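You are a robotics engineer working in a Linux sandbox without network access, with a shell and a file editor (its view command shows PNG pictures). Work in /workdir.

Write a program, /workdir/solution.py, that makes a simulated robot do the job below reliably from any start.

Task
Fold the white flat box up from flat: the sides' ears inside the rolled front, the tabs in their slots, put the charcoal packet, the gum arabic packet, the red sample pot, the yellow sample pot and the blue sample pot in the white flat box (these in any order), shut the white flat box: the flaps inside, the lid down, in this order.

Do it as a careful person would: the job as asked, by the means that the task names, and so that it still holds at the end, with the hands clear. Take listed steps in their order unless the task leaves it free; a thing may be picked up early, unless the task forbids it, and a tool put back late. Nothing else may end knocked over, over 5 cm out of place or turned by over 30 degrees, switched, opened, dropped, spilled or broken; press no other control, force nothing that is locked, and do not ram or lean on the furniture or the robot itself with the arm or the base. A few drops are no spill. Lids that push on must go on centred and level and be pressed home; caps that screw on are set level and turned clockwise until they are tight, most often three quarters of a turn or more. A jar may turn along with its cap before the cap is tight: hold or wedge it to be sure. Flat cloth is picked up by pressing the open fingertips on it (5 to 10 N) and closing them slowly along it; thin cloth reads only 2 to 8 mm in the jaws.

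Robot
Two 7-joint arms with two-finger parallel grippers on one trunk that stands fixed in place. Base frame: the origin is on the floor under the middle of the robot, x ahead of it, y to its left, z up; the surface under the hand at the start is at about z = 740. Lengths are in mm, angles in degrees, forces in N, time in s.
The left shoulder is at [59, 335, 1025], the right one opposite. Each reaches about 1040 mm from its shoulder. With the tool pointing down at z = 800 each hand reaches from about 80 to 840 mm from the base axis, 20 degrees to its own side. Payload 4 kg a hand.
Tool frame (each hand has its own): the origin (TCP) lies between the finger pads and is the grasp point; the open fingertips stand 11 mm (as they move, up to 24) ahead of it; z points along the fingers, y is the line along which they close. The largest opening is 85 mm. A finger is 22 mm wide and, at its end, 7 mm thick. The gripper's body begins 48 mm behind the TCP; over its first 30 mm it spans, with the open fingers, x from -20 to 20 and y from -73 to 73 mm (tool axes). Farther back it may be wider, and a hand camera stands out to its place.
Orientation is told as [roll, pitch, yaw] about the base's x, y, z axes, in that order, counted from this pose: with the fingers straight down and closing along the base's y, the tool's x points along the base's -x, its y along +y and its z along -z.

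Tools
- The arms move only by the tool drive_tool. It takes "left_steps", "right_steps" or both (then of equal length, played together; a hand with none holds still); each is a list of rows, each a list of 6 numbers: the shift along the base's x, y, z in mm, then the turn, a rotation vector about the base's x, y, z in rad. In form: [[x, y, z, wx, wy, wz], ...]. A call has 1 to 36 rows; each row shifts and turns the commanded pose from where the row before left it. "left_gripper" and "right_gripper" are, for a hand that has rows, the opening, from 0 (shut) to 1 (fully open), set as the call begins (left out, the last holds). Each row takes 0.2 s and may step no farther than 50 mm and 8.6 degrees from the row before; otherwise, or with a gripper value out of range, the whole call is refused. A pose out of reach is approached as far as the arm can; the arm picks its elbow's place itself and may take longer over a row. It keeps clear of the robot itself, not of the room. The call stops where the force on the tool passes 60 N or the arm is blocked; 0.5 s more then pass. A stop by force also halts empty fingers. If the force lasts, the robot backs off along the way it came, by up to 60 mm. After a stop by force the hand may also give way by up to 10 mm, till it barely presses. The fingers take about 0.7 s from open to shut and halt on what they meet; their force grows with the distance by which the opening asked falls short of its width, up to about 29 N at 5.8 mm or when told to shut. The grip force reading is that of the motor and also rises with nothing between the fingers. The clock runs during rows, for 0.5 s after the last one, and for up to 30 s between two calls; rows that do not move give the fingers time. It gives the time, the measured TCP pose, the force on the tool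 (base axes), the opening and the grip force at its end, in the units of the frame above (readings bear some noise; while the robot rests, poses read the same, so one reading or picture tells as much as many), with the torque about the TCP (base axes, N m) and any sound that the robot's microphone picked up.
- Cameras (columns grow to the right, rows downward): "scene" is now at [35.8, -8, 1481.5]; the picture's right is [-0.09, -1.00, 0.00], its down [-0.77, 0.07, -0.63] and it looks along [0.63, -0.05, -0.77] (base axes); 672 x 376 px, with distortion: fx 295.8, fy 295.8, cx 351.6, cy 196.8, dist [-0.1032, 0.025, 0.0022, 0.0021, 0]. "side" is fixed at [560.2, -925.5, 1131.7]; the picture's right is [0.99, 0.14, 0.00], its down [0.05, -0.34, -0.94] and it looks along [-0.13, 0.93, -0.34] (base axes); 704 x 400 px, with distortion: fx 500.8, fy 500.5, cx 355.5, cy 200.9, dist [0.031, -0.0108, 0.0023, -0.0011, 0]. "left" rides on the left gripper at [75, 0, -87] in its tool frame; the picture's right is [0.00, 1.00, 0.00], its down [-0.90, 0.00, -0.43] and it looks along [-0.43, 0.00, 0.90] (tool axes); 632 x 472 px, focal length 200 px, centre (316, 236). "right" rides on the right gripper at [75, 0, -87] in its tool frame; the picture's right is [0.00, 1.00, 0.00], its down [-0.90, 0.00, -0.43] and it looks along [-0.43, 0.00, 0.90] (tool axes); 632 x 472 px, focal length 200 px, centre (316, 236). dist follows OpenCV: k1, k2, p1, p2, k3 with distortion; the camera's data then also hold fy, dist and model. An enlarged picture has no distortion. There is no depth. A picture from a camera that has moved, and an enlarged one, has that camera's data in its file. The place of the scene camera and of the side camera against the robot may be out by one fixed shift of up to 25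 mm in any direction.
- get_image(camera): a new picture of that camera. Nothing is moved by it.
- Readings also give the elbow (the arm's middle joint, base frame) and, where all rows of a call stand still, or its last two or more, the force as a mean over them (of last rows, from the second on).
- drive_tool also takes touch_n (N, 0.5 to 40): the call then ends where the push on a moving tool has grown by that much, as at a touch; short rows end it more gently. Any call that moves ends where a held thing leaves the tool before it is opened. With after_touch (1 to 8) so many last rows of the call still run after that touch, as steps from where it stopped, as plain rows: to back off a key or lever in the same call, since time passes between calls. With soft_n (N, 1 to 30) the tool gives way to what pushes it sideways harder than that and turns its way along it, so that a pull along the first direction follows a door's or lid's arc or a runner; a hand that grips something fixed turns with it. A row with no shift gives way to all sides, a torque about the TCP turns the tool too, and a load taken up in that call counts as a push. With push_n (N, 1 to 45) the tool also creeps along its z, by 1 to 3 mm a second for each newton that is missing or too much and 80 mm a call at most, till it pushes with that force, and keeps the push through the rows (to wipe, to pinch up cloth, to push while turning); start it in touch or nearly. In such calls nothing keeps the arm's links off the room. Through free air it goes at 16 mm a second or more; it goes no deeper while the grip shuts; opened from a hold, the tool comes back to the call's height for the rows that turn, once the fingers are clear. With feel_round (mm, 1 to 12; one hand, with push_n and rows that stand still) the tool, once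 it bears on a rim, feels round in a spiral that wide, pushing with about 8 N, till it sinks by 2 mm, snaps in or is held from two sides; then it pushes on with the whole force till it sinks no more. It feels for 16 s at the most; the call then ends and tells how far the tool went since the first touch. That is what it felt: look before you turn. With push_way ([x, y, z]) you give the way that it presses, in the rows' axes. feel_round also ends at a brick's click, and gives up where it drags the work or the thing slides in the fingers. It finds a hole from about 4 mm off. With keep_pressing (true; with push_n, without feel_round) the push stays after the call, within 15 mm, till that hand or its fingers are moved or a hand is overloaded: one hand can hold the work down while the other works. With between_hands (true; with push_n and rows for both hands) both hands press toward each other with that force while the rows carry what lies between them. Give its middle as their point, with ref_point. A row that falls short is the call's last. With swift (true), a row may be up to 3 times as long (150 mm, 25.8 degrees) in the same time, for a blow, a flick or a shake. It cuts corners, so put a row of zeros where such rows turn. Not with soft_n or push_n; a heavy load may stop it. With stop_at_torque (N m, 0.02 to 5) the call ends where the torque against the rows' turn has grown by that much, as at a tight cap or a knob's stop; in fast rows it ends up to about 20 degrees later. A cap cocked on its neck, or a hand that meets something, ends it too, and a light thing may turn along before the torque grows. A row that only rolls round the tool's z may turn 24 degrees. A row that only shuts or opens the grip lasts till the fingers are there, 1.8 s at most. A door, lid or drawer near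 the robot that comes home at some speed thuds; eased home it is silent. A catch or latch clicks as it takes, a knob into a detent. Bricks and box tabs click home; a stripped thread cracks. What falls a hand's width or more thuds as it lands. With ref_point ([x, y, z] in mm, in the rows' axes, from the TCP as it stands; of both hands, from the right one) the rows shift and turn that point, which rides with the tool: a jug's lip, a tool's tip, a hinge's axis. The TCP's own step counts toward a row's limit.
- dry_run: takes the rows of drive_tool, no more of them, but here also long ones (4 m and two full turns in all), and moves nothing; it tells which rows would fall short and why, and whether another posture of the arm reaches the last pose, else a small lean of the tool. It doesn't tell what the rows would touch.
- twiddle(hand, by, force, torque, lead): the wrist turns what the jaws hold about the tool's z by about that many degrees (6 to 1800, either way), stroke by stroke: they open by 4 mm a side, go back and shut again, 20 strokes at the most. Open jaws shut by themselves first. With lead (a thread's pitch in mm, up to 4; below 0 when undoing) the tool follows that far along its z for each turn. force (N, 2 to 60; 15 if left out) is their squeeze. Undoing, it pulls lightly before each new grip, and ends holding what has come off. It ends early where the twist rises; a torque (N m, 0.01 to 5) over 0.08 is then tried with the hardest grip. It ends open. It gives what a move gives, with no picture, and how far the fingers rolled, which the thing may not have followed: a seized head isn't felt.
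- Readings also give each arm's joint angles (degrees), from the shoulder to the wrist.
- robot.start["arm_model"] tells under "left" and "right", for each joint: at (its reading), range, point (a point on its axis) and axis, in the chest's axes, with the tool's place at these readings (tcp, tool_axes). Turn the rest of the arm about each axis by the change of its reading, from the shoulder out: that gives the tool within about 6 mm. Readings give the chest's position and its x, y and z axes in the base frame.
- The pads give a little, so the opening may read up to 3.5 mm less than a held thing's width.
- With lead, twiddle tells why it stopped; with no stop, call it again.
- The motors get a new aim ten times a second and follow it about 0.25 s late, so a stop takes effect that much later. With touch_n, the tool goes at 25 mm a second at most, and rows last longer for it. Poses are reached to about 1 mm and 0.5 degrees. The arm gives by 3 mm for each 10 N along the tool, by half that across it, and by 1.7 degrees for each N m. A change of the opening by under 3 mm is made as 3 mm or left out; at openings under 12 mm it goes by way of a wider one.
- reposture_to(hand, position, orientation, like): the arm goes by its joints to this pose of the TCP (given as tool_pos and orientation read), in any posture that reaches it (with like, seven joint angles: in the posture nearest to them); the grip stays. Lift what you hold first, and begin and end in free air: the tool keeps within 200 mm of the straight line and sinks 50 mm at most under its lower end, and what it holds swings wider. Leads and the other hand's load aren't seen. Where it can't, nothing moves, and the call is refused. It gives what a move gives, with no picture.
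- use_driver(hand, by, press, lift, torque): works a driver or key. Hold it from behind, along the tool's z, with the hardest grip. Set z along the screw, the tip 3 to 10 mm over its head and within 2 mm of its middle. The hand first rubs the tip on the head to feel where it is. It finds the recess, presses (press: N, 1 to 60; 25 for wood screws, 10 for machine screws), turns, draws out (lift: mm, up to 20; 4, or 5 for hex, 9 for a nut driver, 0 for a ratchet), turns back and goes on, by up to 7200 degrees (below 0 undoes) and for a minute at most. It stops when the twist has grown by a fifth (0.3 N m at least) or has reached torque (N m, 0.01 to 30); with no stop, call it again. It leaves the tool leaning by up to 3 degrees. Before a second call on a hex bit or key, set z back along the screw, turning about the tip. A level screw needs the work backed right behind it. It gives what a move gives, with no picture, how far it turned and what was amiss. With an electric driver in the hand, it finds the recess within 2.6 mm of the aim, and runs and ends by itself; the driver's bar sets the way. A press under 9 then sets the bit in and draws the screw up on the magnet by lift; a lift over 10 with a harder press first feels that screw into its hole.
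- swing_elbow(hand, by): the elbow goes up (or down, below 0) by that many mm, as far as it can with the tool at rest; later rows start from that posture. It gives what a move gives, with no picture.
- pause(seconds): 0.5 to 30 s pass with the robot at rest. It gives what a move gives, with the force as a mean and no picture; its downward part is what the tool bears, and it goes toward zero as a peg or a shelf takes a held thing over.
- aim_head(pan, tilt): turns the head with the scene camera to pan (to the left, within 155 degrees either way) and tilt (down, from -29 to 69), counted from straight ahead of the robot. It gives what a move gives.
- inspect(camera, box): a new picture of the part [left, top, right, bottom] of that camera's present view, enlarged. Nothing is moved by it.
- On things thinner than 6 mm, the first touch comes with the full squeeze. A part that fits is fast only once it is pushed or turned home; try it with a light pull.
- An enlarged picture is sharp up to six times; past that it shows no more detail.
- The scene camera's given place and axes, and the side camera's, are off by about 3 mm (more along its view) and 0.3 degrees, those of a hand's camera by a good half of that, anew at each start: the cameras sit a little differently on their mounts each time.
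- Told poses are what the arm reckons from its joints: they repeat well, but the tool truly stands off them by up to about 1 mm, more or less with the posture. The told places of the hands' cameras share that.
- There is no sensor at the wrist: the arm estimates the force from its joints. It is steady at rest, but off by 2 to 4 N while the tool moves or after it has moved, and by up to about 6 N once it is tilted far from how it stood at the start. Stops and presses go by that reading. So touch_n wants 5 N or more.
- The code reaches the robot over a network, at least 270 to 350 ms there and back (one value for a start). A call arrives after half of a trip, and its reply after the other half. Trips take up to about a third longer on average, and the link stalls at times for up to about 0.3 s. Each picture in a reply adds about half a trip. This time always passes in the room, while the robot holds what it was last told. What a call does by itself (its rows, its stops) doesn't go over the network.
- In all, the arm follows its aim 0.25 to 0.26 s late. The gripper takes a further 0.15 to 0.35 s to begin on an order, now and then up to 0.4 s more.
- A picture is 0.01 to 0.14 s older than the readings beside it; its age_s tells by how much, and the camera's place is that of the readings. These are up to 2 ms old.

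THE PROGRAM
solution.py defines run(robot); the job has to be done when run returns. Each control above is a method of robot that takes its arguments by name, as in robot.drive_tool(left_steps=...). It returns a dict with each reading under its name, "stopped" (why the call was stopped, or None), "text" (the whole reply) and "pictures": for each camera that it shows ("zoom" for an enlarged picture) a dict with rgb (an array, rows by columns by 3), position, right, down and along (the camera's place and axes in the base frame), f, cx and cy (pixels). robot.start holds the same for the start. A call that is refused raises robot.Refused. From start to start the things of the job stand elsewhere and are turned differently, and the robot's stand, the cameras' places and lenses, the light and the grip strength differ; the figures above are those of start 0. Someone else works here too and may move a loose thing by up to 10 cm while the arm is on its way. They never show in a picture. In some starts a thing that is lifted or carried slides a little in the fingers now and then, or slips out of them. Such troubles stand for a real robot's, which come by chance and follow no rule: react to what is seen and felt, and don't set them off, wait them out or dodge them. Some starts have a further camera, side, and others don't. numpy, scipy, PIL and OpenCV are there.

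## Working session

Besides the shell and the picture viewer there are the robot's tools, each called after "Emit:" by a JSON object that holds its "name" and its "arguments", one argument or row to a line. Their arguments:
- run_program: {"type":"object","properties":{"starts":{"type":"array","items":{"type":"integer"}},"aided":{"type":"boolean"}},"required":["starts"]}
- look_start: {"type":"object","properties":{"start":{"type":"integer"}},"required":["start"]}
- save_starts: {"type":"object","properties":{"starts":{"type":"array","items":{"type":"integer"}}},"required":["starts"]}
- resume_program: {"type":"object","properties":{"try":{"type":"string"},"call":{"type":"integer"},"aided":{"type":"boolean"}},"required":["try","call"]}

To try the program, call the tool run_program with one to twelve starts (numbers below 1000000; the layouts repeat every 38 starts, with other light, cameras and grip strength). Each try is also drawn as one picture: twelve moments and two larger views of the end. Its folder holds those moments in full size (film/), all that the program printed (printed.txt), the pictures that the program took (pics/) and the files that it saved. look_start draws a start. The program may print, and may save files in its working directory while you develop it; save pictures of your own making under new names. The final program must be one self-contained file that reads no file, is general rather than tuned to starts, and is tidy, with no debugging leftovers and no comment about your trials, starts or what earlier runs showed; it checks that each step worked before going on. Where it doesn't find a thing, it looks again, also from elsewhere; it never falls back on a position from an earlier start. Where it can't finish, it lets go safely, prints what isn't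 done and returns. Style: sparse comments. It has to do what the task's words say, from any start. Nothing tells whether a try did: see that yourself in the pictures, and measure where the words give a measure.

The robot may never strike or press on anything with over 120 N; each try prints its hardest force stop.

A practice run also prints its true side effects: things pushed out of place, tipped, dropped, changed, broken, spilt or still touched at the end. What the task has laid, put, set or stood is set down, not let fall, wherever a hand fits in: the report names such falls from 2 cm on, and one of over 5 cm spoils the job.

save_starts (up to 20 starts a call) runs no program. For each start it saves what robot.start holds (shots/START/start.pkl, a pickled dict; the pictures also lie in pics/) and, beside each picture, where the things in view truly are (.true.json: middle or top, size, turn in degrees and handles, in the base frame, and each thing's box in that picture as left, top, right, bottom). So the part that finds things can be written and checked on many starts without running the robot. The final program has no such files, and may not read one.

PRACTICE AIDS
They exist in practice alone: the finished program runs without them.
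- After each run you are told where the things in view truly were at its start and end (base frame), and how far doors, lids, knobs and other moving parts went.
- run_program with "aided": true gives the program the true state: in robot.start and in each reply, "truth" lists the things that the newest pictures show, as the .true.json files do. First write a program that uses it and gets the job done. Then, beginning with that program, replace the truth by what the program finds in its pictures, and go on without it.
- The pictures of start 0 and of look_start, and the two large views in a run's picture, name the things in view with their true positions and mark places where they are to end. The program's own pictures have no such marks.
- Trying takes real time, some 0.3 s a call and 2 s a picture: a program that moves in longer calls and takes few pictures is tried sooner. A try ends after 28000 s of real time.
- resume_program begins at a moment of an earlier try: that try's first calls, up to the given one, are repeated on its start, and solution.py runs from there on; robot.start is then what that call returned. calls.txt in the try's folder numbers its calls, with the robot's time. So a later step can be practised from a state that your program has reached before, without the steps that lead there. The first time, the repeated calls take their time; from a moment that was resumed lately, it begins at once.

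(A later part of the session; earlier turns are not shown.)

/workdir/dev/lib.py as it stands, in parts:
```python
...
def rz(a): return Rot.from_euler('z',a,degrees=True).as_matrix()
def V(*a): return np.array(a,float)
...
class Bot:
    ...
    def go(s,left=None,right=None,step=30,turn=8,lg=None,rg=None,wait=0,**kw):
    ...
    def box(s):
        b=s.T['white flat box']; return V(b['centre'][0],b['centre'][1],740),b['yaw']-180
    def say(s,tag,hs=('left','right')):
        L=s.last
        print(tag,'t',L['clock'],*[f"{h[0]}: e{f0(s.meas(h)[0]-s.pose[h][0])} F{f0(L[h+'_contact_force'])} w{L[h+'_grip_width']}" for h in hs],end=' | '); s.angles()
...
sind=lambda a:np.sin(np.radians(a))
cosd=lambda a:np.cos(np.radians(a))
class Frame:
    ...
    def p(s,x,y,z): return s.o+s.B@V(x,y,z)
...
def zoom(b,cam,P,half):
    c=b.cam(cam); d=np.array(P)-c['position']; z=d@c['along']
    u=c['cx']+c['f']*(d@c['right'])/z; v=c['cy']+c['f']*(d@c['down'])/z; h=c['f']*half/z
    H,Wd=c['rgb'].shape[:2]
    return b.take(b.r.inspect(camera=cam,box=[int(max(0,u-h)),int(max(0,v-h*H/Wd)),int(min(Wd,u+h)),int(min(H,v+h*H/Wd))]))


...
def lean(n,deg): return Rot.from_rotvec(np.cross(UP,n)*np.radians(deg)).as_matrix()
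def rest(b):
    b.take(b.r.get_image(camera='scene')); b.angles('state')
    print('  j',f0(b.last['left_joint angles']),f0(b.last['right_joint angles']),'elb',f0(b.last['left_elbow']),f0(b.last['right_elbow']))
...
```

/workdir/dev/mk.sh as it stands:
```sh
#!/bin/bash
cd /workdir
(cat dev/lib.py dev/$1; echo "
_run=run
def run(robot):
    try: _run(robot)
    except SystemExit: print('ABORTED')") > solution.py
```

Emit:
{"name": "run_program", "arguments": {
  "starts": [36,15],
  "aided": true
}}

```text
start 36: the program ran to its end; ended at 150 s after 69 calls; force stops 0; side effects: set box is still touched; set box roll is still touched; set box inner is still touched; picture: runs/025_start36/film.png
truly, at the start (base frame, mm): white flat box middle [551.0, 45.0, 741.0], turned 176.0 degrees; charcoal packet middle [614.0, -364.0, 757.0], turned -25.0 degrees; white flat box inside top [551.0, 43.0, 743.0], turned 176.0 degrees; gum arabic packet middle [569.0, -459.0, 758.0], turned -25.0 degrees; sample pot middle [644.0, 337.0, 763.0], turned -93.0 degrees; sample pot middle [565.0, 340.0, 763.0], turned -93.0 degrees; sample pot middle [485.0, 344.0, 763.0], turned -93.0 degrees; white flat box inner wall middle [563.0, 204.0, 741.0], turned to -0.0 degrees (shut 90.0, open 0.0); white flat box right front ear middle [445.0, 156.0, 741.0], turned to -0.0 degrees (shut 90.0, open 0.0); white flat box wall top middle [561.0, 176.0, 741.0], turned to -0.0 degrees (shut 90.0, open 0.0); white flat box front wall middle [559.0, 147.0, 741.0], turned to -0.0 degrees (shut 90.0, open 0.0); jar board middle [565.0, 340.0, 744.0], turned -93.0 degrees; white flat box right lid wing middle [433.0, -149.0, 741.0], turned to 0.0 degrees (shut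 90.0, open 0.0); white flat box right back ear middle [430.0, -48.0, 741.0], turned to 0.0 degrees (shut 90.0, open 0.0); white flat box lid middle [537.0, -154.0, 741.0], turned to 0.0 degrees (shut 90.0, open 0.0); white flat box back wall middle [544.0, -57.0, 741.0], turned to -0.0 degrees (shut 90.0, open 0.0)
truly, at the end (base frame, mm): white flat box middle [549.0, 43.0, 741.0], turned 176.0 degrees; charcoal packet middle [614.0, -364.0, 757.0], turned -25.0 degrees; white flat box inside top [549.0, 42.0, 743.0], turned 176.0 degrees; gum arabic packet middle [569.0, -459.0, 758.0], turned -25.0 degrees; sample pot middle [644.0, 337.0, 763.0], turned -90.0 degrees; sample pot middle [565.0, 340.0, 763.0], turned -93.0 degrees; sample pot middle [485.0, 344.0, 763.0], turned -93.0 degrees; white flat box inner wall middle [553.0, 84.0, 795.0], turned to 2.9 degrees (shut 90.0, open 0.0); white flat box wall top middle [555.0, 112.0, 793.0], turned to 79.1 degrees (shut 90.0, open 0.0); white flat box front wall middle [555.0, 118.0, 767.0], turned to 94.2 degrees (shut 90.0, open 0.0); white flat box back wall middle [542.0, -59.0, 741.0], turned to 0.3 degrees (shut 90.0, open 0.0); white flat box right front ear middle [481.0, 100.0, 769.0], turned to 139.3 degrees (shut 90.0, open 0.0); white flat box left front ear middle [627.0, 88.0, 769.0], turned to 141.0 degrees (shut 90.0, open 0.0); white flat box right side middle [458.0, 50.0, 767.0], turned to 83.5 degrees (shut 90.0, open 0.0); white flat box left side middle [641.0, 36.0, 767.0], turned to 83.1 degrees (shut 90.0, open 0.0); white flat box right back ear middle [448.0, -51.0, 766.0], turned to -3.6 degrees (shut 90.0, open 0.0)
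truly, parts that move: white flat box inner wall turns from 90 (shut) to 0 (open) degrees: -0 at the start, -1.2 to 14.9 on the way, 2.9 at the end; white flat box right front ear turns from 90 (shut) to 0 (open) degrees: -0 at the start, -13.9 to 139.3 on the way, 139.3 at the end; white flat box wall top turns from 90 (shut) to 0 (open) degrees: -0 at the start, -0 to 157.7 on the way, 79.1 at the end; white flat box front wall turns from 90 (shut) to 0 (open) degrees: -0 at the start, -0.1 to 94.6 on the way, 94.2 at the end; white flat box right lid wing turns from 90 (shut) to 0 (open) degrees: 0 at the start, 0 to 0 on the way, -0 at the end; white flat box right back ear turns from 90 (shut) to 0 (open) degrees: 0 at the start, -13.9 to 0.3 on the way, -3.6 at the end; white flat box lid turns from 90 (shut) to 0 (open) degrees: 0 at the start, -0.5 to 0 on the way, -0.5 at the end; white flat box back wall turns from 90 (shut) to 0 (open) degrees: -0 at the start, -0.5 to 1.2 on the way, 0.3 at the end
.2 l: e(0 0 0) F(-11 3 3) w62.0 |  (553 44 741) -5 0 Nside=37
   !! hands within 4
fold t 29.9 l: e(-2 -1 5) F(-7 1 12) w61.6 |  (553 44 741) -5 0 Nfe=-14 Nbe=-14 Nside=142
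pry off -5.1 f 9 rad 0.2 t 45.8 l: e(0 0 0) F(10 2 3) w61.6 |  (551 45 741) -4 0 Nbe=-4 Nside=72 Fside=41
fold t 52.1 l: e(5 -1 7) F(7 -2 8) w61.6 |  (551 46 741) -3 0 Nbe=-4 Fbe=-9 Nside=72 Fside=140 Ffe=-9
ear t 65.3 l: e(0 1 -1) F(0 1 0) w0.0 |  (551 46 741) -3 0 Nfe=101 Nbe=-4 Nside=91 Fside=72
ear t 73.3 l: e(-0 1 -1) F(1 1 1) w0.0 |  (551 46 741) -3 0 Nbe=-4 Nside=73 Fside=88 Ffe=97
first (551 45 741) -3 0 Nbe=-4 Nside=73 Fside=72 Ffe=48
   (left tool)
pry off -0.9 f 8 rad 1.6 t 95.5 l: e(0 0 0) F(-0 8 4) w51.2 |  (550 44 742) -5 0 inner=15 Nfe=49 top=33 Nside=73 Fside=72 Ffe=53
   (left tool)
rest (550 44 742) -5 0 inner=-1 Nfe=49 top=10 Nside=73 Fside=72 Ffe=48
st1 t 104.2 l: e(0 3 -2) F(1 3 1) w0.0 |  (550 44 742) -5 0 inner=10 Nfe=49 top=84 Nside=73 Fside=72 Ffe=48
st2 t 119.3 l: e(-0 2 0) F(2 4 6) w0.0 |  (549 43 741) -4 0 inner=8 Nfe=99 top=158 Nbe=-4 Nside=74 Fside=72 Ffe=99
released (549 43 741) -4 0 inner=2 Nfe=52 top=82 Nbe=-4 Nside=68 Fside=66
pinch t 127.9 l: e(-0 -2 -1) F(1 -2 -0) w2.8 |  (549 43 741) -4 0 inner=3 Nfe=52 top=82 Nbe=-4 Nside=68 Fside=66 Ffe=51
lifted t 130.3 l: e(-1 1 -3) F(0 -2 -6) w2.8 |  (549 43 743) -4 1 Nfe=55 top=67 front=36 Nbe=-4 back=1 Nside=63 Fside=62 Ffe=54
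rest (549 43 741) -4 0 inner=2 Nfe=52 top=78 front=15 Nbe=-4 Nside=63 Fside=62 Ffe=51
45 t 137.2 l: e(-1 4 -3) F(3 6 0) w85.3 |  (549 43 741) -4 0 Nfe=62 top=69 front=43 Nbe=-4 Nside=63 Fside=62 Ffe=63
75 t 138.8 l: e(-0 3 -1) F(3 7 3) w85.3 |  (549 43 741) -4 0 Nfe=88 top=61 front=73 Nbe=-4 Nside=63 Fside=62 Ffe=89
w60 l62 t 140.9 l: e(0 2 -1) F(3 5 3) w60.8 |  (549 43 741) -4 0 Nfe=88 top=59 front=74 Nbe=-4 Nside=63 Fside=62 Ffe=88
w40 l58 t 142.4 l: e(0 1 -1) F(3 4 3) w40.0 |  (549 43 741) -4 0 Nfe=91 top=61 front=76 Nbe=-4 Nside=64 Fside=63 Ffe=92
w40 l38 t 144.4 l: e(0 0 3) F(3 2 7) w40.5 |  (549 43 741) -4 0 inner=1 Nfe=110 top=71 front=83 Nbe=-4 Nside=69 Fside=68 Ffe=110
w40 l22 t 146.2 l: e(0 -3 5) F(0 -1 12) w40.7 |  (549 43 741) -4 0 inner=1 Nfe=127 top=76 front=90 Nbe=-4 Nside=76 Fside=75 Ffe=128
w36 l8 t 148.5 l: e(0 -4 12) F(-3 -2 23) w36.8 |  (549 43 741) -4 0 inner=2 Nfe=139 top=78 front=95 Nbe=-4 Nside=83 Fside=82 Ffe=140
   !! hands within 3
w28 l0 t 149.9 l: e(0 0 0) F(-8 -5 40) w30.8 |  (549 43 741) -4 0 inner=3 Nfe=139 top=79 front=94 Nbe=-4 Nside=83 Fside=83 Ffe=141

start 15: the program ran to its end; ended at 150 s after 67 calls; force stops 0; side effects: set box is still touched; set box roll is still touched; set box inner is still touched; picture: runs/025_start15/film.png
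truly, at the start (base frame, mm): white flat box middle [550.0, -16.0, 741.0], turned -179.0 degrees; charcoal packet middle [603.0, -403.0, 757.0], turned -92.0 degrees; white flat box inside top [550.0, -18.0, 743.0], turned -179.0 degrees; gum arabic packet middle [498.0, -399.0, 758.0], turned -92.0 degrees; sample pot middle [634.0, 295.0, 763.0], turned -90.0 degrees; sample pot middle [554.0, 295.0, 763.0], turned -90.0 degrees; sample pot middle [474.0, 294.0, 763.0], turned -90.0 degrees; white flat box inner wall middle [547.0, 144.0, 741.0], turned to -0.0 degrees (shut 90.0, open 0.0); jar board middle [554.0, 295.0, 744.0], turned -90.0 degrees; white flat box wall top middle [547.0, 115.0, 741.0], turned to -0.0 degrees (shut 90.0, open 0.0); white flat box front wall middle [548.0, 86.0, 741.0], turned to -0.0 degrees (shut 90.0, open 0.0); white flat box right front ear middle [433.0, 85.0, 741.0], turned to -0.0 degrees (shut 90.0, open 0.0); white flat box left front ear middle [662.0, 89.0, 741.0], turned to -0.0 degrees (shut 90.0, open 0.0); white flat box right back ear middle [437.0, -120.0, 741.0], turned to 0.0 degrees (shut 90.0, open 0.0); white flat box right lid wing middle [449.0, -220.0, 741.0], turned to 0.0 degrees (shut 90.0, open 0.0); white flat box right side middle [435.0, -18.0, 741.0], turned to 0.0 degrees (shut 90.0, open 0.0)
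truly, at the end (base frame, mm): white flat box middle [546.0, -18.0, 741.0], turned -178.0 degrees; charcoal packet middle [603.0, -403.0, 757.0], turned -92.0 degrees; white flat box inside top [546.0, -19.0, 743.0], turned -178.0 degrees; gum arabic packet middle [498.0, -399.0, 758.0], turned -92.0 degrees; sample pot middle [634.0, 295.0, 763.0], turned -90.0 degrees; sample pot middle [554.0, 295.0, 763.0], turned -90.0 degrees; sample pot middle [474.0, 294.0, 763.0], turned -90.0 degrees; white flat box inner wall middle [544.0, 23.0, 795.0], turned to 6.4 degrees (shut 90.0, open 0.0); white flat box wall top middle [543.0, 51.0, 793.0], turned to 74.8 degrees (shut 90.0, open 0.0); white flat box front wall middle [543.0, 57.0, 767.0], turned to 94.8 degrees (shut 90.0, open 0.0); white flat box back wall middle [549.0, -120.0, 741.0], turned to 0.3 degrees (shut 90.0, open 0.0); white flat box right front ear middle [471.0, 31.0, 769.0], turned to 138.5 degrees (shut 90.0, open 0.0); white flat box left front ear middle [618.0, 35.0, 769.0], turned to 139.5 degrees (shut 90.0, open 0.0); white flat box right side middle [453.0, -21.0, 767.0], turned to 82.5 degrees (shut 90.0, open 0.0); white flat box left side middle [638.0, -15.0, 767.0], turned to 82.2 degrees (shut 90.0, open 0.0); white flat box right back ear middle [454.0, -122.0, 766.0], turned to -4.2 degrees (shut 90.0, open 0.0)
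truly, parts that move: white flat box inner wall turns from 90 (shut) to 0 (open) degrees: -0 at the start, -0.3 to 16 on the way, 6.4 at the end; white flat box wall top turns from 90 (shut) to 0 (open) degrees: -0 at the start, -0 to 153.3 on the way, 74.8 at the end; white flat box front wall turns from 90 (shut) to 0 (open) degrees: -0 at the start, -0.1 to 95.3 on the way, 94.8 at the end; white flat box right front ear turns from 90 (shut) to 0 (open) degrees: -0 at the start, -14.5 to 138.5 on the way, 138.5 at the end; white flat box left front ear turns from 90 (shut) to 0 (open) degrees: -0 at the start, -10 to 139.5 on the way, 139.5 at the end; white flat box right back ear turns from 90 (shut) to 0 (open) degrees: 0 at the start, -14.4 to 0.2 on the way, -4.2 at the end; white flat box right lid wing turns from 90 (shut) to 0 (open) degrees: 0 at the start, 0 to 0 on the way, 0 at the end; white flat box right side turns from 90 (shut) to 0 (open) degrees: 0 at the start, 0 to 142.4 on the way, 82.5 at the end
) w61.9 |  (550 -16 741) 1 0 Nside=38
   !! hands within 4
fold t 30.8 l: e(-3 -1 5) F(-10 0 12) w61.9 |  (550 -16 741) 1 0 Nfe=-14 Nbe=-14 Nside=142
pry off -6.4 f 9 rad -0.1 t 45.7 l: e(0 0 0) F(9 3 3) w61.9 |  (547 -15 741) 3 0 Nbe=-4 Nside=73 Fside=42
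   !! hands within 5
fold t 52.1 l: e(5 -0 7) F(6 -0 9) w61.6 |  (547 -15 741) 3 0 Ffe=-10 Nbe=-4 Nside=73 Fbe=-10 Fside=140
ear t 65.4 l: e(-1 -1 -0) F(-1 2 0) w0.0 |  (547 -15 741) 3 0 Nfe=104 Nbe=-4 Nside=90 Fside=72
ear t 73.3 l: e(-1 -2 -1) F(-0 2 1) w0.0 |  (547 -15 741) 3 0 Ffe=104 Nbe=-4 Nside=73 Fside=89
first (547 -15 741) 3 0 Ffe=51 Nbe=-4 Nside=73 Fside=72
pry off 0.1 f 10 rad 1.2 t 95.4 l: e(0 0 0) F(-2 10 3) w50.4 |  (546 -17 742) 2 0 inner=16 top=29 Nfe=52 Ffe=51 Nside=73 Fside=72
rest (546 -17 742) 2 0 top=8 Nfe=52 Ffe=51 Nside=73 Fside=72
st1 t 103.1 l: e(0 1 -1) F(1 1 -0) w0.0 |  (546 -17 742) 2 0 inner=13 top=82 Nfe=52 Ffe=51 Nside=73 Fside=72
st2 t 117.4 l: e(1 1 2) F(-1 3 5) w0.0 |  (545 -18 741) 2 0 inner=11 top=153 Nfe=98 Ffe=97 Nbe=-4 Nside=74 Fside=73
released (545 -18 741) 2 0 inner=4 top=80 Nfe=53 Nbe=-4 Nside=69 Fside=68
pinch t 126.5 l: e(1 -0 0) F(1 -2 2) w3.1 |  (545 -18 741) 2 0 inner=5 top=80 Nfe=53 Ffe=52 Nbe=-4 Nside=69 Fside=68
lifted t 129.1 l: e(1 -1 -1) F(0 -1 -6) w3.1 |  (545 -18 742) 2 0 inner=4 top=62 front=39 Nfe=58 Ffe=57 Nbe=-4 Nside=63 Fside=62
rest (545 -18 741) 2 0 inner=4 top=75 front=17 Nfe=53 Ffe=52 Nbe=-4 Nside=62 Fside=61
45 t 136.1 l: e(1 1 -0) F(1 3 -3) w85.0 |  (545 -18 741) 2 0 inner=3 top=66 front=47 Nfe=66 Ffe=66 Nbe=-4 Nside=62 Fside=61
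75 t 137.8 l: e(1 1 1) F(-3 5 -2) w85.0 |  (545 -18 741) 2 0 inner=3 top=58 front=77 Nfe=92 Ffe=92 Nbe=-4 Nside=62 Fside=61
w60 l62 t 140.0 l: e(1 1 2) F(-0 0 -2) w60.9 |  (545 -18 741) 2 0 inner=2 top=53 front=78 Nfe=92 Ffe=92 Nbe=-4 Nside=62 Fside=62
w40 l58 t 141.5 l: e(0 1 0) F(0 1 -3) w40.2 |  (545 -18 741) 2 0 inner=3 top=56 front=77 Nfe=91 Ffe=92 Nbe=-4 Nside=63 Fside=63
w40 l38 t 143.5 l: e(0 -1 4) F(0 2 3) w39.9 |  (545 -18 741) 2 0 inner=4 top=65 front=84 Nfe=110 Ffe=110 Nbe=-4 Nside=68 Fside=67
w40 l22 t 145.3 l: e(0 -3 6) F(-1 0 7) w40.9 |  (545 -18 741) 2 0 inner=4 top=70 front=91 Nfe=126 Ffe=126 Nbe=-4 Nside=74 Fside=74
w36 l8 t 147.7 l: e(1 -5 12) F(-4 -0 20) w36.8 |  (545 -18 741) 2 0 inner=6 top=74 front=95 Nfe=137 Ffe=138 Nbe=-4 Nside=81 Fside=81
   !! hands within 2
w28 l0 t 149.9 l: e(0 0 0) F(-7 -5 34) w29.0 |  (546 -18 741) 2 0 inner=6 top=75 front=95 Nfe=138 Ffe=140 Nbe=-4 Nside=82 Fside=82
```

```bash
cd /workdir; tail -14 runs/025_start36/calls.txt; tail -14 runs/025_start15/calls.txt | head -6
cat > dev/e19.py <<'EOF'
def run(robot):
    b=Bot(robot)
    rest(b)
    F=Frame(*b.box())
    h='left'; n=V(0,1,0)
    def at(y,z,lam,w=85,side=-1): return F.at(0,y,z,lean(n,lam)@rz(180),w,side)
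    arc=lambda a,r,l,w=85:at(76.5+r*cosd(a)-1*sind(a),1.4+r*sind(a)-1.4*cosd(a),l,w)
    for f,r,l,w in ((74,41,62,55),(74,41,58,38),(73,39,42,34),(72,37,28,30),(72,34,14,30),(76,32,5,30),(84,28,2,27),(89,24,2,22),(91,22,2,15)):
        b.go(left=arc(f,r,l,w),lg=w/85,step=6,turn=4,wait=1); b.say('w%d l%d'%(w,l),[h])
        if l in (14,): zoom(b,'side',F.p(0,80,30),130)
        if np.linalg.norm(b.last['left_contact_force'])>35: return
    r=b.go(left=arc(91,22,0,10),lg=0,wait=4); b.say('shut',[h])
    zoom(b,'side',F.p(0,80,30),130)
    b.go(left=b.pose[h],lg=.4,wait=3)
    b.go(left=at(73,90,0,34,0)); rest(b)
EOF
dev/mk.sh e19.py
```

```text
56 125.7 s drive_tool
57 127.9 s drive_tool
58 130.3 s drive_tool
59 134.0 s drive_tool
60 137.2 s drive_tool
61 138.8 s drive_tool
62 139.1 s inspect
63 140.9 s drive_tool
64 142.4 s drive_tool
65 144.4 s drive_tool
66 146.2 s drive_tool
67 146.6 s inspect
68 148.5 s drive_tool
69 149.9 s drive_tool
54 124.1 s drive_tool
55 126.5 s drive_tool
56 129.1 s drive_tool
57 132.9 s drive_tool
58 136.1 s drive_tool
59 137.8 s drive_tool
```

```bash
cd /workdir; sed -i "s/^    rest(b)$/    rest(b); b.pose['left']=(b.pose['left'][0]-V(0,3,-1),b.pose['left'][1])/" dev/e19.py; dev/mk.sh e19.py; head -4 dev/e19.py
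```

```text
def run(robot):
    b=Bot(robot)
    rest(b); b.pose['left']=(b.pose['left'][0]-V(0,3,-1),b.pose['left'][1])
    F=Frame(*b.box())
```

Emit:
{"name": "resume_program", "arguments": {
  "try": "runs/025_start36",
  "call": 61,
  "aided": true
}}

```text
start 36: the program ran to its end; ended at 152 s after 10 calls; force stops 0; side effects: set box is still touched; set box inner is still touched; picture: runs/026_start36/film.png
truly, at the start (base frame, mm): white flat box middle [551.0, 45.0, 741.0], turned 176.0 degrees; charcoal packet middle [614.0, -364.0, 757.0], turned -25.0 degrees; white flat box inside top [551.0, 43.0, 743.0], turned 176.0 degrees; gum arabic packet middle [569.0, -459.0, 758.0], turned -25.0 degrees; sample pot middle [644.0, 337.0, 763.0], turned -93.0 degrees; sample pot middle [565.0, 340.0, 763.0], turned -93.0 degrees; sample pot middle [485.0, 344.0, 763.0], turned -93.0 degrees; white flat box inner wall middle [563.0, 204.0, 741.0], turned to -0.0 degrees (shut 90.0, open 0.0); white flat box right front ear middle [445.0, 156.0, 741.0], turned to -0.0 degrees (shut 90.0, open 0.0); white flat box wall top middle [561.0, 176.0, 741.0], turned to -0.0 degrees (shut 90.0, open 0.0); white flat box front wall middle [559.0, 147.0, 741.0], turned to -0.0 degrees (shut 90.0, open 0.0); jar board middle [565.0, 340.0, 744.0], turned -93.0 degrees; white flat box right lid wing middle [433.0, -149.0, 741.0], turned to 0.0 degrees (shut 90.0, open 0.0); white flat box right back ear middle [430.0, -48.0, 741.0], turned to 0.0 degrees (shut 90.0, open 0.0); white flat box lid middle [537.0, -154.0, 741.0], turned to 0.0 degrees (shut 90.0, open 0.0); white flat box back wall middle [544.0, -57.0, 741.0], turned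 to -0.0 degrees (shut 90.0, open 0.0)
truly, at the end (base frame, mm): white flat box middle [549.0, 43.0, 741.0], turned 176.0 degrees; charcoal packet middle [614.0, -364.0, 757.0], turned -25.0 degrees; white flat box inside top [549.0, 42.0, 743.0], turned 176.0 degrees; gum arabic packet middle [569.0, -459.0, 758.0], turned -25.0 degrees; sample pot middle [644.0, 337.0, 763.0], turned -90.0 degrees; sample pot middle [565.0, 340.0, 763.0], turned -93.0 degrees; sample pot middle [485.0, 344.0, 763.0], turned -93.0 degrees; white flat box wall top middle [555.0, 116.0, 792.0], turned to 91.5 degrees (shut 90.0, open 0.0); white flat box inner wall middle [553.0, 87.0, 791.0], turned to -0.1 degrees (shut 90.0, open 0.0); white flat box front wall middle [555.0, 119.0, 767.0], turned to 90.6 degrees (shut 90.0, open 0.0); white flat box back wall middle [542.0, -59.0, 741.0], turned to 0.3 degrees (shut 90.0, open 0.0); white flat box right front ear middle [484.0, 99.0, 766.0], turned to 140.8 degrees (shut 90.0, open 0.0); white flat box left front ear middle [624.0, 87.0, 766.0], turned to 143.9 degrees (shut 90.0, open 0.0); white flat box right side middle [461.0, 50.0, 767.0], turned to 91.5 degrees (shut 90.0, open 0.0); white flat box left side middle [637.0, 36.0, 767.0], turned to 91.5 degrees (shut 90.0, open 0.0); white flat box right back ear middle [452.0, -51.0, 767.0], turned to -3.6 degrees (shut 90.0, open 0.0)
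truly, parts that move: white flat box inner wall turns from 90 (shut) to 0 (open) degrees: -0 at the start, -1.2 to 14.9 on the way, -0.1 at the end; white flat box right front ear turns from 90 (shut) to 0 (open) degrees: -0 at the start, -13.9 to 140.8 on the way, 140.8 at the end; white flat box wall top turns from 90 (shut) to 0 (open) degrees: -0 at the start, -0 to 157.7 on the way, 91.5 at the end; white flat box front wall turns from 90 (shut) to 0 (open) degrees: -0 at the start, -0.1 to 92 on the way, 90.6 at the end; white flat box right lid wing turns from 90 (shut) to 0 (open) degrees: 0 at the start, 0 to 0 on the way, -0 at the end; white flat box right back ear turns from 90 (shut) to 0 (open) degrees: 0 at the start, -13.9 to 0.3 on the way, -3.6 at the end; white flat box lid turns from 90 (shut) to 0 (open) degrees: 0 at the start, -0.5 to 0 on the way, -0.5 at the end; white flat box back wall turns from 90 (shut) to 0 (open) degrees: -0 at the start, -0.5 to 1.2 on the way, 0.3 at the end
state (549 43 741) -4 0 top=61 front=73 Nfe=88 Ffe=89 Nside=63 Fside=62 Nbe=-4
  j (6 60 22 92 -78 85 64) (3 54 -27 95 -18 22 85) elb (425 295 1231) (400 -320 1273)
w55 l62 t 141.1 l: e(0 2 -1) F(4 5 2) w55.6 |  (549 43 741) -4 0 top=58 front=73 Nfe=86 Ffe=87 Nside=63 Fside=62 Nbe=-4
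w38 l58 t 142.6 l: e(1 1 -1) F(4 5 4) w37.9 |  (549 43 741) -4 0 top=62 front=75 Nfe=90 Ffe=91 Nside=64 Fside=64 Nbe=-4
   (left tool)
w34 l42 t 145.8 l: e(1 -1 4) F(3 3 9) w34.4 |  (549 43 741) -4 0 inner=1 top=73 front=79 Nfe=106 Ffe=106 Nside=69 Fside=68 Nbe=-4
w30 l28 t 147.6 l: e(0 -4 9) F(0 -2 16) w32.1 |  (549 43 741) -4 0 inner=2 top=80 front=84 Nfe=120 Ffe=121 Nside=75 Fside=74 Nbe=-4
w30 l14 t 149.5 l: e(0 0 0) F(-2 -5 22) w32.3 |  (549 43 741) -4 0 inner=2 top=85 front=92 Nfe=139 Ffe=142 Nside=87 Fside=86 Nbe=-4
w30 l5 t 152.1 l: e(0 0 0) F(-10 -4 50) w33.2 |  (549 43 741) -4 0 top=91 front=91 Nfe=141 Ffe=144 Nside=92 Fside=92 Nbe=-4
```

```bash
cd /workdir; cat > dev/e19.py <<'EOF'
def run(robot):
    b=Bot(robot)
    rest(b); b.pose['left']=(b.pose['left'][0]-V(0,3,-1),b.pose['left'][1])
    F=Frame(*b.box())
    h='left'; n=V(0,1,0)
    def at(y,z,lam,w=85,side=-1): return F.at(0,y,z,lean(n,lam)@rz(180),w,side)
    arc=lambda a,r,l,w=85:at(76.5+r*cosd(a)-1*sind(a),1.4+r*sind(a)-1.4*cosd(a),l,w)
    b.go(left=arc(73,41,42),step=6); b.say('ready',[h])
    for f,r,l,w,c in ((73,41,42,62,50),(73,41,25,59,40),(73,40,10,57,30),(75,34,2,56,20),(80,28,0,55,10),(86,22,0,48,0),(90,18,0,30,0),(90,18,0,10,0)):
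        b.go(left=arc(f,r,l,w),lg=c/85,step=6,turn=4,wait=1); b.say('w%d l%d'%(w,l),[h])
        if w in (56,48): zoom(b,'side',F.p(0,80,30),130)
        if np.linalg.norm(b.last['left_contact_force'])>38: return
    zoom(b,'side',F.p(0,80,30),130)
    b.go(left=b.pose[h],lg=.4,wait=3)
    b.go(left=at(73,90,0,34,0)); rest(b)
EOF
dev/mk.sh e19.py
```

```text
(no output)
```

Emit:
{"name": "resume_program", "arguments": {
  "try": "runs/025_start36",
  "call": 61,
  "aided": true
}}

```text
start 36: the program ran to its end; ended at 162 s after 18 calls; force stops 0; side effects: set box is still touched; picture: runs/027_start36/film.png
truly, at the start (base frame, mm): white flat box middle [551.0, 45.0, 741.0], turned 176.0 degrees; charcoal packet middle [614.0, -364.0, 757.0], turned -25.0 degrees; white flat box inside top [551.0, 43.0, 743.0], turned 176.0 degrees; gum arabic packet middle [569.0, -459.0, 758.0], turned -25.0 degrees; sample pot middle [644.0, 337.0, 763.0], turned -93.0 degrees; sample pot middle [565.0, 340.0, 763.0], turned -93.0 degrees; sample pot middle [485.0, 344.0, 763.0], turned -93.0 degrees; white flat box inner wall middle [563.0, 204.0, 741.0], turned to -0.0 degrees (shut 90.0, open 0.0); white flat box right front ear middle [445.0, 156.0, 741.0], turned to -0.0 degrees (shut 90.0, open 0.0); white flat box wall top middle [561.0, 176.0, 741.0], turned to -0.0 degrees (shut 90.0, open 0.0); white flat box front wall middle [559.0, 147.0, 741.0], turned to -0.0 degrees (shut 90.0, open 0.0); jar board middle [565.0, 340.0, 744.0], turned -93.0 degrees; white flat box right lid wing middle [433.0, -149.0, 741.0], turned to 0.0 degrees (shut 90.0, open 0.0); white flat box right back ear middle [430.0, -48.0, 741.0], turned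 to 0.0 degrees (shut 90.0, open 0.0); white flat box lid middle [537.0, -154.0, 741.0], turned to 0.0 degrees (shut 90.0, open 0.0); white flat box back wall middle [544.0, -57.0, 741.0], turned to -0.0 degrees (shut 90.0, open 0.0)
truly, at the end (base frame, mm): white flat box middle [546.0, 49.0, 741.0], turned 177.0 degrees; charcoal packet middle [614.0, -364.0, 757.0], turned -25.0 degrees; white flat box inside top [546.0, 47.0, 743.0], turned 177.0 degrees; gum arabic packet middle [569.0, -459.0, 758.0], turned -25.0 degrees; sample pot middle [644.0, 337.0, 763.0], turned -90.0 degrees; sample pot middle [565.0, 340.0, 763.0], turned -93.0 degrees; sample pot middle [485.0, 344.0, 763.0], turned -93.0 degrees; white flat box inner wall middle [550.0, 138.0, 803.0], turned to 0.9 degrees (shut 90.0, open 0.0); white flat box back wall middle [541.0, -54.0, 742.0], turned to 0.6 degrees (shut 90.0, open 0.0); white flat box wall top middle [551.0, 157.0, 782.0], turned to 83.1 degrees (shut 90.0, open 0.0); white flat box front wall middle [551.0, 142.0, 761.0], turned to 48.0 degrees (shut 90.0, open 0.0); white flat box left front ear middle [619.0, 124.0, 775.0], turned to 77.9 degrees (shut 90.0, open 0.0); white flat box right side middle [450.0, 53.0, 766.0], turned to 72.8 degrees (shut 90.0, open 0.0); white flat box right front ear middle [481.0, 132.0, 774.0], turned to 76.5 degrees (shut 90.0, open 0.0); white flat box right back ear middle [443.0, -48.0, 765.0], turned to -3.6 degrees (shut 90.0, open 0.0); white flat box left back ear middle [638.0, -58.0, 766.0], turned to 0.3 degrees (shut 90.0, open 0.0)
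truly, parts that move: white flat box inner wall turns from 90 (shut) to 0 (open) degrees: -0 at the start, -0.1 to 14.5 on the way, 0.9 at the end; white flat box right front ear turns from 90 (shut) to 0 (open) degrees: -0 at the start, -0 to 134.4 on the way, 76.5 at the end; white flat box wall top turns from 90 (shut) to 0 (open) degrees: -0 at the start, -0 to 92.9 on the way, 83.1 at the end; white flat box front wall turns from 90 (shut) to 0 (open) degrees: -0 at the start, -0 to 87.1 on the way, 48 at the end; white flat box right lid wing turns from 90 (shut) to 0 (open) degrees: 0 at the start, 0 to 0 on the way, 0 at the end; white flat box right back ear turns from 90 (shut) to 0 (open) degrees: 0 at the start, -3.6 to 0 on the way, -3.6 at the end; white flat box lid turns from 90 (shut) to 0 (open) degrees: 0 at the start, 0 to 0 on the way, 0 at the end; white flat box back wall turns from 90 (shut) to 0 (open) degrees: -0 at the start, -0 to 0.6 on the way, 0.6 at the end
state (549 43 741) -4 0 top=61 front=73 Nfe=88 Ffe=89 Nside=63 Fside=62 Nbe=-4
  j (6 60 22 92 -78 85 64) (3 54 -27 95 -18 22 85) elb (425 295 1231) (400 -320 1273)
ready t 140.7 l: e(1 3 -3) F(2 5 0) w85.3 |  (549 43 741) -4 0 top=61 front=70 Nfe=85 Ffe=86 Nside=63 Fside=62 Nbe=-4
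w62 l42 t 142.3 l: e(0 7 -4) F(1 10 2) w60.3 |  (549 43 741) -4 0 top=70 front=66 Nfe=84 Ffe=84 Nside=66 Fside=65 Nbe=-4
w59 l25 t 144.4 l: e(0 3 -1) F(4 6 1) w58.8 |  (549 43 741) -4 0 inner=6 top=75 front=72 Nfe=98 Ffe=99 Nside=71 Fside=70 Nbe=-4
w57 l10 t 146.7 l: e(0 -1 1) F(0 -1 5) w57.3 |  (549 43 741) -4 0 inner=8 top=82 front=78 Nfe=116 Ffe=117 Nside=78 Fside=77 Nbe=-4
   !! hands within 0
w56 l2 t 148.1 l: e(-0 -2 7) F(-4 -1 18) w57.3 |  (549 43 741) -4 0 inner=8 top=84 front=84 Nfe=127 Ffe=128 Nside=84 Fside=84 Nbe=-4
   !! hands within -1
w55 l0 t 150.6 l: e(-0 0 12) F(-6 2 23) w57.3 |  (549 43 741) -4 0 inner=8 top=86 front=86 Nfe=131 Ffe=133 Nside=87 Fside=87 Nbe=-4
   !! hands within 2
w48 l0 t 151.8 l: e(0 -1 13) F(-7 2 27) w56.8 |  (549 43 741) -4 0 inner=8 top=87 front=87 Nfe=134 Ffe=136 Nside=90 Fside=90 Nbe=-4
w30 l0 t 153.7 l: e(0 0 0) F(-4 -4 25) w56.8 |  (549 43 741) -4 0 inner=8 top=91 front=84 Nfe=132 Ffe=134 Nside=92 Fside=92 Nbe=-4
   !! hands within 2
w10 l0 t 155.5 l: e(1 -9 6) F(-5 -14 33) w56.8 |  (550 43 741) -4 0 inner=14 top=92 front=76 Nfe=112 Ffe=127 Nside=91 Fside=92 Nbe=-4
   (left tool)
state (546 49 741) -3 0 top=83 front=48 Nfe=76 Ffe=78 Nside=73 Nbe=-4
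  j (51 50 51 84 -41 66 12) (3 54 -27 95 -18 22 85) elb (271 85 1294) (400 -319 1273)
```

```bash
cd /workdir; cat > dev/e19.py <<'EOF'
def run(robot):
    b=Bot(robot)
    rest(b); b.pose['left']=(b.pose['left'][0]-V(0,3,-1),b.pose['left'][1])
    F=Frame(*b.box())
    h='left'; n=V(0,1,0)
    def at(y,z,lam,w=85,side=-1): return F.at(0,y,z,lean(n,lam)@rz(180),w,side)
    d=lambda a:V(cosd(a),sind(a))
    def jaws(f,T,r=22,dep=8):
        A=V(76.5,1.4)+r*d(f)+1.4*d(f-90)
        E=V(76.5,1.4)+51.1*d(f)+7*d(min(T,f+90))+48.4*d(T)
        v=E-A; D=np.linalg.norm(v)
        return A,np.degrees(np.arctan2(v[1],-v[0])-np.arcsin(dep/D)),np.sqrt(D*D-dep*dep)
    A,l,w=jaws(70,130)
    b.go(left=at(*A,l),step=6); b.say('ready',[h])
    for f,T in ((70,140),(70,155),(70,170),(74,182),(80,192),(88,205),(90,220),(90,245),(90,270)):
        A,l,w=jaws(f,T); l=max(l,2)
        if T>215: w=10+(270-T)*.65
        b.go(left=at(*A,l,w),lg=(w-1)/85,step=6,turn=5,wait=1); b.say('f%d T%d w%d l%d'%(f,T,w,l),[h])
        if T in (182,220): zoom(b,'side',F.p(0,80,30),130)
        if np.linalg.norm(b.last['left_contact_force'])>38: return
    b.go(left=b.pose[h],lg=0,wait=3); b.say('shut',[h])
    zoom(b,'side',F.p(0,80,30),130)
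    b.go(left=b.pose[h],lg=.4,wait=3)
    b.go(left=at(73,90,0,34,0)); rest(b)
EOF
dev/mk.sh e19.py
```

```text
(no output)
```

Emit:
{"name": "resume_program", "arguments": {
  "try": "runs/025_start36",
  "call": 61,
  "aided": true
}}

```text
start 36: the program ran to its end; ended at 177 s after 23 calls; force stops 0; side effects: set box is still touched; picture: runs/028_start36/film.png
truly, at the start (base frame, mm): white flat box middle [551.0, 45.0, 741.0], turned 176.0 degrees; charcoal packet middle [614.0, -364.0, 757.0], turned -25.0 degrees; white flat box inside top [551.0, 43.0, 743.0], turned 176.0 degrees; gum arabic packet middle [569.0, -459.0, 758.0], turned -25.0 degrees; sample pot middle [644.0, 337.0, 763.0], turned -93.0 degrees; sample pot middle [565.0, 340.0, 763.0], turned -93.0 degrees; sample pot middle [485.0, 344.0, 763.0], turned -93.0 degrees; white flat box inner wall middle [563.0, 204.0, 741.0], turned to -0.0 degrees (shut 90.0, open 0.0); white flat box right front ear middle [445.0, 156.0, 741.0], turned to -0.0 degrees (shut 90.0, open 0.0); white flat box wall top middle [561.0, 176.0, 741.0], turned to -0.0 degrees (shut 90.0, open 0.0); white flat box front wall middle [559.0, 147.0, 741.0], turned to -0.0 degrees (shut 90.0, open 0.0); jar board middle [565.0, 340.0, 744.0], turned -93.0 degrees; white flat box right lid wing middle [433.0, -149.0, 741.0], turned to 0.0 degrees (shut 90.0, open 0.0); white flat box right back ear middle [430.0, -48.0, 741.0], turned to 0.0 degrees (shut 90.0, open 0.0); white flat box lid middle [537.0, -154.0, 741.0], turned to 0.0 degrees (shut 90.0, open 0.0); white flat box back wall middle [544.0, -57.0, 741.0], turned to -0.0 degrees (shut 90.0, open 0.0)
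truly, at the end (base frame, mm): white flat box middle [549.0, 43.0, 741.0], turned 176.0 degrees; charcoal packet middle [614.0, -364.0, 757.0], turned -25.0 degrees; white flat box inside top [549.0, 41.0, 743.0], turned 176.0 degrees; gum arabic packet middle [569.0, -459.0, 758.0], turned -25.0 degrees; sample pot middle [644.0, 337.0, 763.0], turned -90.0 degrees; sample pot middle [565.0, 340.0, 763.0], turned -93.0 degrees; sample pot middle [485.0, 344.0, 763.0], turned -93.0 degrees; white flat box inner wall middle [557.0, 142.0, 806.0], turned to -0.3 degrees (shut 90.0, open 0.0); white flat box back wall middle [542.0, -59.0, 742.0], turned to 0.5 degrees (shut 90.0, open 0.0); white flat box wall top middle [558.0, 154.0, 780.0], turned to 71.7 degrees (shut 90.0, open 0.0); white flat box front wall middle [556.0, 138.0, 759.0], turned to 44.2 degrees (shut 90.0, open 0.0); white flat box right front ear middle [484.0, 132.0, 775.0], turned to 67.8 degrees (shut 90.0, open 0.0); white flat box left front ear middle [628.0, 122.0, 775.0], turned to 67.4 degrees (shut 90.0, open 0.0); white flat box right side middle [452.0, 50.0, 766.0], turned to 70.0 degrees (shut 90.0, open 0.0); white flat box left side middle [647.0, 35.0, 765.0], turned to 69.5 degrees (shut 90.0, open 0.0); white flat box right back ear middle [443.0, -51.0, 765.0], turned to -3.6 degrees (shut 90.0, open 0.0)
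truly, parts that move: white flat box inner wall turns from 90 (shut) to 0 (open) degrees: -0 at the start, -0.4 to 2.1 on the way, -0.3 at the end; white flat box right front ear turns from 90 (shut) to 0 (open) degrees: -0 at the start, -0 to 108.7 on the way, 67.8 at the end; white flat box wall top turns from 90 (shut) to 0 (open) degrees: -0 at the start, -0 to 71.7 on the way, 71.7 at the end; white flat box front wall turns from 90 (shut) to 0 (open) degrees: -0 at the start, -0 to 86.9 on the way, 44.2 at the end; white flat box right lid wing turns from 90 (shut) to 0 (open) degrees: 0 at the start, 0 to 0 on the way, 0 at the end; white flat box right back ear turns from 90 (shut) to 0 (open) degrees: 0 at the start, -3.6 to 0 on the way, -3.6 at the end; white flat box lid turns from 90 (shut) to 0 (open) degrees: 0 at the start, 0 to 0 on the way, 0 at the end; white flat box back wall turns from 90 (shut) to 0 (open) degrees: -0 at the start, -0 to 0.5 on the way, 0.5 at the end
state (549 43 741) -4 0 top=61 front=73 Nfe=88 Ffe=89 Nside=63 Fside=62 Nbe=-4
  j (6 60 22 92 -78 85 64) (3 54 -27 95 -18 22 85) elb (425 295 1231) (400 -320 1273)
ready t 140.9 l: e(1 3 -1) F(4 7 4) w85.3 |  (549 43 741) -4 0 top=60 front=60 Nfe=74 Ffe=74 Nside=63 Fside=62 Nbe=-4
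f70 T140 w71 l55 t 142.4 l: e(1 3 -3) F(3 6 0) w71.3 |  (549 43 741) -4 0 top=63 front=58 Nfe=73 Ffe=73 Nside=63 Fside=62 Nbe=-4
   (left tool)
f70 T155 w65 l43 t 145.4 l: e(1 2 -2) F(4 6 -4) w64.0 |  (549 43 741) -4 0 top=65 front=62 Nfe=78 Ffe=79 Nside=64 Fside=64 Nbe=-4
   (left tool)
f70 T170 w59 l32 t 148.2 l: e(-0 2 -1) F(2 6 -2) w58.0 |  (549 43 741) -4 0 top=66 front=65 Nfe=81 Ffe=81 Nside=66 Fside=66 Nbe=-4
   (left tool)
f74 T182 w55 l22 t 151.3 l: e(0 2 -2) F(2 5 -3) w55.6 |  (549 43 741) -4 0 top=67 front=67 Nfe=83 Ffe=83 Nside=67 Fside=67 Nbe=-4
f80 T192 w53 l13 t 153.7 l: e(0 1 -0) F(0 7 1) w53.6 |  (549 43 741) -4 0 top=64 front=76 Nfe=92 Ffe=93 Nside=67 Fside=67 Nbe=-4
   !! hands within 3
f88 T205 w51 l2 t 155.4 l: e(0 2 1) F(1 5 0) w53.2 |  (549 43 741) -4 0 top=63 front=86 Nfe=109 Ffe=109 Nside=69 Fside=68 Nbe=-4
f90 T220 w42 l2 t 156.6 l: e(-0 3 0) F(-0 7 3) w52.4 |  (549 43 741) -4 0 top=60 front=87 Nfe=106 Ffe=107 Nside=69 Fside=69 Nbe=-4
f90 T245 w26 l2 t 158.5 l: e(0 -1 -0) F(3 0 1) w51.9 |  (549 43 741) -4 0 inner=2 top=62 front=82 Nfe=100 Ffe=100 Nside=69 Fside=69 Nbe=-4
f90 T270 w10 l2 t 160.4 l: e(0 0 2) F(2 3 4) w48.9 |  (549 43 741) -4 0 inner=2 top=66 front=73 Nfe=88 Ffe=88 Nside=70 Fside=70 Nbe=-4
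shut t 166.8 l: e(0 0 2) F(1 3 4) w48.9 |  (549 43 741) -4 0 inner=2 top=66 front=73 Nfe=88 Ffe=88 Nside=70 Fside=70 Nbe=-4
   (left tool)
state (549 43 741) -4 0 top=72 front=44 Nfe=68 Ffe=67 Nside=70 Fside=70 Nbe=-4
  j (51 50 52 84 -42 66 12) (3 54 -27 95 -18 22 85) elb (270 82 1292) (400 -320 1273)
```

```bash
cd /workdir; cat > dev/e19.py <<'EOF'
def run(robot):
    b=Bot(robot)
    rest(b); b.pose['left']=(b.pose['left'][0]-V(0,3,-1),b.pose['left'][1])
    F=Frame(*b.box())
    h='left'; n=V(0,1,0)
    def at(y,z,lam,w=85,side=-1): return F.at(0,y,z,lean(n,lam)@rz(180),w,side)
    d=lambda a:V(cosd(a),sind(a))
    A=lambda f,r:V(76.5,1.4)+r*d(f)+1.4*d(f-90)
    b.go(left=at(*A(78,25),66),step=6); b.say('ready',[h])
    b.go(left=at(*A(76,25),64,73),lg=0,wait=3); b.say('shut',[h])
    for f,r,l,w in ((72,25,50,66),(70,25,36,60),(72,25,22,56),(78,25,10,54),(88,25,2,52),(90,14,0,48),(90,3,0,40),(90,3,0,20),(90,12,0,10)):
        w=min(w,b.last['left_grip_width']) if w>45 else w
        b.go(left=at(*A(f,r),l,w),step=6,turn=5,wait=1); b.say('f%d r%d w%d l%d'%(f,r,w,l),[h])
        if w in (40,) or l==10: zoom(b,'side',F.p(0,80,30),130)
        if np.linalg.norm(b.last['left_contact_force'])>48: return
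    zoom(b,'side',F.p(0,80,30),130)
    b.go(left=b.pose[h],lg=.4,wait=3)
    b.go(left=at(73,90,0,34,0)); rest(b)
EOF
dev/mk.sh e19.py
```

```text
(no output)
```

Emit:
{"name": "resume_program", "arguments": {
  "try": "runs/025_start36",
  "call": 61,
  "aided": true
}}

```text
start 36: the program ran to its end; ended at 169 s after 18 calls; force stops 1, the hardest at 60 N; side effects: set box is still touched; set box inner is still touched; picture: runs/029_start36/film.png
truly, at the start (base frame, mm): white flat box middle [551.0, 45.0, 741.0], turned 176.0 degrees; charcoal packet middle [614.0, -364.0, 757.0], turned -25.0 degrees; white flat box inside top [551.0, 43.0, 743.0], turned 176.0 degrees; gum arabic packet middle [569.0, -459.0, 758.0], turned -25.0 degrees; sample pot middle [644.0, 337.0, 763.0], turned -93.0 degrees; sample pot middle [565.0, 340.0, 763.0], turned -93.0 degrees; sample pot middle [485.0, 344.0, 763.0], turned -93.0 degrees; white flat box inner wall middle [563.0, 204.0, 741.0], turned to -0.0 degrees (shut 90.0, open 0.0); white flat box right front ear middle [445.0, 156.0, 741.0], turned to -0.0 degrees (shut 90.0, open 0.0); white flat box wall top middle [561.0, 176.0, 741.0], turned to -0.0 degrees (shut 90.0, open 0.0); white flat box front wall middle [559.0, 147.0, 741.0], turned to -0.0 degrees (shut 90.0, open 0.0); jar board middle [565.0, 340.0, 744.0], turned -93.0 degrees; white flat box right lid wing middle [433.0, -149.0, 741.0], turned to 0.0 degrees (shut 90.0, open 0.0); white flat box right back ear middle [430.0, -48.0, 741.0], turned to 0.0 degrees (shut 90.0, open 0.0); white flat box lid middle [537.0, -154.0, 741.0], turned to 0.0 degrees (shut 90.0, open 0.0); white flat box back wall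 middle [544.0, -57.0, 741.0], turned to -0.0 degrees (shut 90.0, open 0.0)
truly, at the end (base frame, mm): white flat box middle [546.0, 40.0, 741.0], turned 177.0 degrees; charcoal packet middle [614.0, -365.0, 757.0], turned -25.0 degrees; white flat box inside top [546.0, 39.0, 743.0], turned 177.0 degrees; gum arabic packet middle [569.0, -460.0, 758.0], turned -25.0 degrees; sample pot middle [644.0, 337.0, 763.0], turned -90.0 degrees; sample pot middle [565.0, 340.0, 763.0], turned -93.0 degrees; sample pot middle [485.0, 344.0, 763.0], turned -93.0 degrees; white flat box inner wall middle [550.0, 130.0, 797.0], turned to 6.5 degrees (shut 90.0, open 0.0); white flat box back wall middle [541.0, -62.0, 742.0], turned to 0.0 degrees (shut 90.0, open 0.0); white flat box wall top middle [551.0, 152.0, 779.0], turned to 92.5 degrees (shut 90.0, open 0.0); white flat box front wall middle [551.0, 136.0, 759.0], turned to 42.7 degrees (shut 90.0, open 0.0); white flat box left front ear middle [619.0, 104.0, 775.0], turned to 101.2 degrees (shut 90.0, open 0.0); white flat box right front ear middle [481.0, 114.0, 774.0], turned to 94.6 degrees (shut 90.0, open 0.0); white flat box right side middle [450.0, 45.0, 766.0], turned to 72.8 degrees (shut 90.0, open 0.0); white flat box left side middle [643.0, 36.0, 766.0], turned to 71.6 degrees (shut 90.0, open 0.0); white flat box right back ear middle [444.0, -57.0, 766.0], turned to -1.9 degrees (shut 90.0, open 0.0)
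truly, parts that move: white flat box inner wall turns from 90 (shut) to 0 (open) degrees: -0 at the start, -0.5 to 21.7 on the way, 6.5 at the end; white flat box right front ear turns from 90 (shut) to 0 (open) degrees: -0 at the start, -0 to 170.1 on the way, 94.6 at the end; white flat box wall top turns from 90 (shut) to 0 (open) degrees: -0 at the start, -0 to 105.1 on the way, 92.5 at the end; white flat box front wall turns from 90 (shut) to 0 (open) degrees: -0 at the start, -0 to 83.4 on the way, 42.7 at the end; white flat box right lid wing turns from 90 (shut) to 0 (open) degrees: 0 at the start, 0 to 0 on the way, 0 at the end; white flat box right back ear turns from 90 (shut) to 0 (open) degrees: 0 at the start, -3.6 to 0 on the way, -1.9 at the end; white flat box lid turns from 90 (shut) to 0 (open) degrees: 0 at the start, 0 to 0 on the way, 0 at the end; white flat box back wall turns from 90 (shut) to 0 (open) degrees: -0 at the start, -0 to 4.6 on the way, 0 at the end
state (549 43 741) -4 0 top=61 front=73 Nfe=88 Ffe=89 Nside=63 Fside=62 Nbe=-4
  j (6 60 22 92 -78 85 64) (3 54 -27 95 -18 22 85) elb (425 295 1231) (400 -320 1273)
ready t 140.7 l: e(1 4 -1) F(4 7 4) w85.3 |  (549 43 741) -4 0 top=59 front=66 Nfe=80 Ffe=80 Nside=63 Fside=62 Nbe=-4
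shut t 142.9 l: e(0 0 0) F(5 20 -1) w54.7 |  (550 38 746) -4 3 inner=4 top=105 front=26 back=3 Nfe=72 Ffe=74 Nside=77 Fside=76 Nbe=-2
f72 r25 w54 l50 t 144.5 l: e(2 4 -0) F(3 22 -1) w54.7 |  (550 37 746) -4 3 inner=4 top=105 front=38 back=3 Nfe=88 Ffe=90 Nside=76 Fside=74 Nbe=-2
f70 r25 w54 l36 t 146.2 l: e(0 -1 4) F(5 18 -2) w55.2 |  (550 36 746) -4 3 inner=4 top=104 front=50 back=3 Nfe=107 Ffe=110 Nside=78 Fside=76 Nbe=-2
f72 r25 w55 l22 t 147.8 l: e(-0 -3 6) F(3 16 1) w54.7 |  (550 36 745) -4 3 inner=10 top=100 front=63 back=3 Nfe=138 Ffe=138 Nside=85 Fside=84 Nbe=-2
f78 r25 w54 l10 t 149.4 l: e(-0 -4 12) F(2 17 5) w54.7 |  (550 36 747) -4 4 inner=22 top=88 front=70 back=5 Nfe=170 Ffe=170 Nside=91 Fside=91 Nbe=-3
   !! hands within 1
f88 r25 w52 l2 t 151.8 l: e(-0 -5 12) F(1 17 7) w56.0 |  (550 36 747) -4 4 inner=16 top=88 front=77 back=5 Nfe=166 Ffe=171 Nside=92 Fside=92 Nbe=-3
   !! hands within 4
f90 r14 w48 l0 t 153.2 l: e(-0 -6 12) F(2 14 6) w56.4 |  (550 36 742) -4 1 inner=16 top=84 front=82 Nfe=159 Ffe=171 Nside=91 Fside=92 Nbe=-3
f90 r3 w40 l0 t 154.6 l: e(0 0 0) F(-2 12 20) w56.4 |  (550 36 741) -4 0 inner=16 top=84 front=83 Nfe=159 Ffe=171 Nside=91 Fside=92 Nbe=-3
   !! hands within 3
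f90 r3 w20 l0 t 157.7 l: e(0 -5 -2) F(3 2 14) w57.3 |  (550 36 741) -4 0 inner=15 top=93 front=69 Nfe=137 Ffe=151 Nside=87 Fside=85 Nbe=-3
f90 r12 w10 l0 t 159.1 l: e(-1 -8 -11) F(5 -4 0) w56.8 |  (549 37 741) -4 0 inner=15 top=93 front=68 Nfe=131 Ffe=148 Nside=87 Fside=84 Nbe=-3
   stopped: stopped in row 3 (right hand): the force on the tool passed its limit at 60 N (the reading
ABORTED
```

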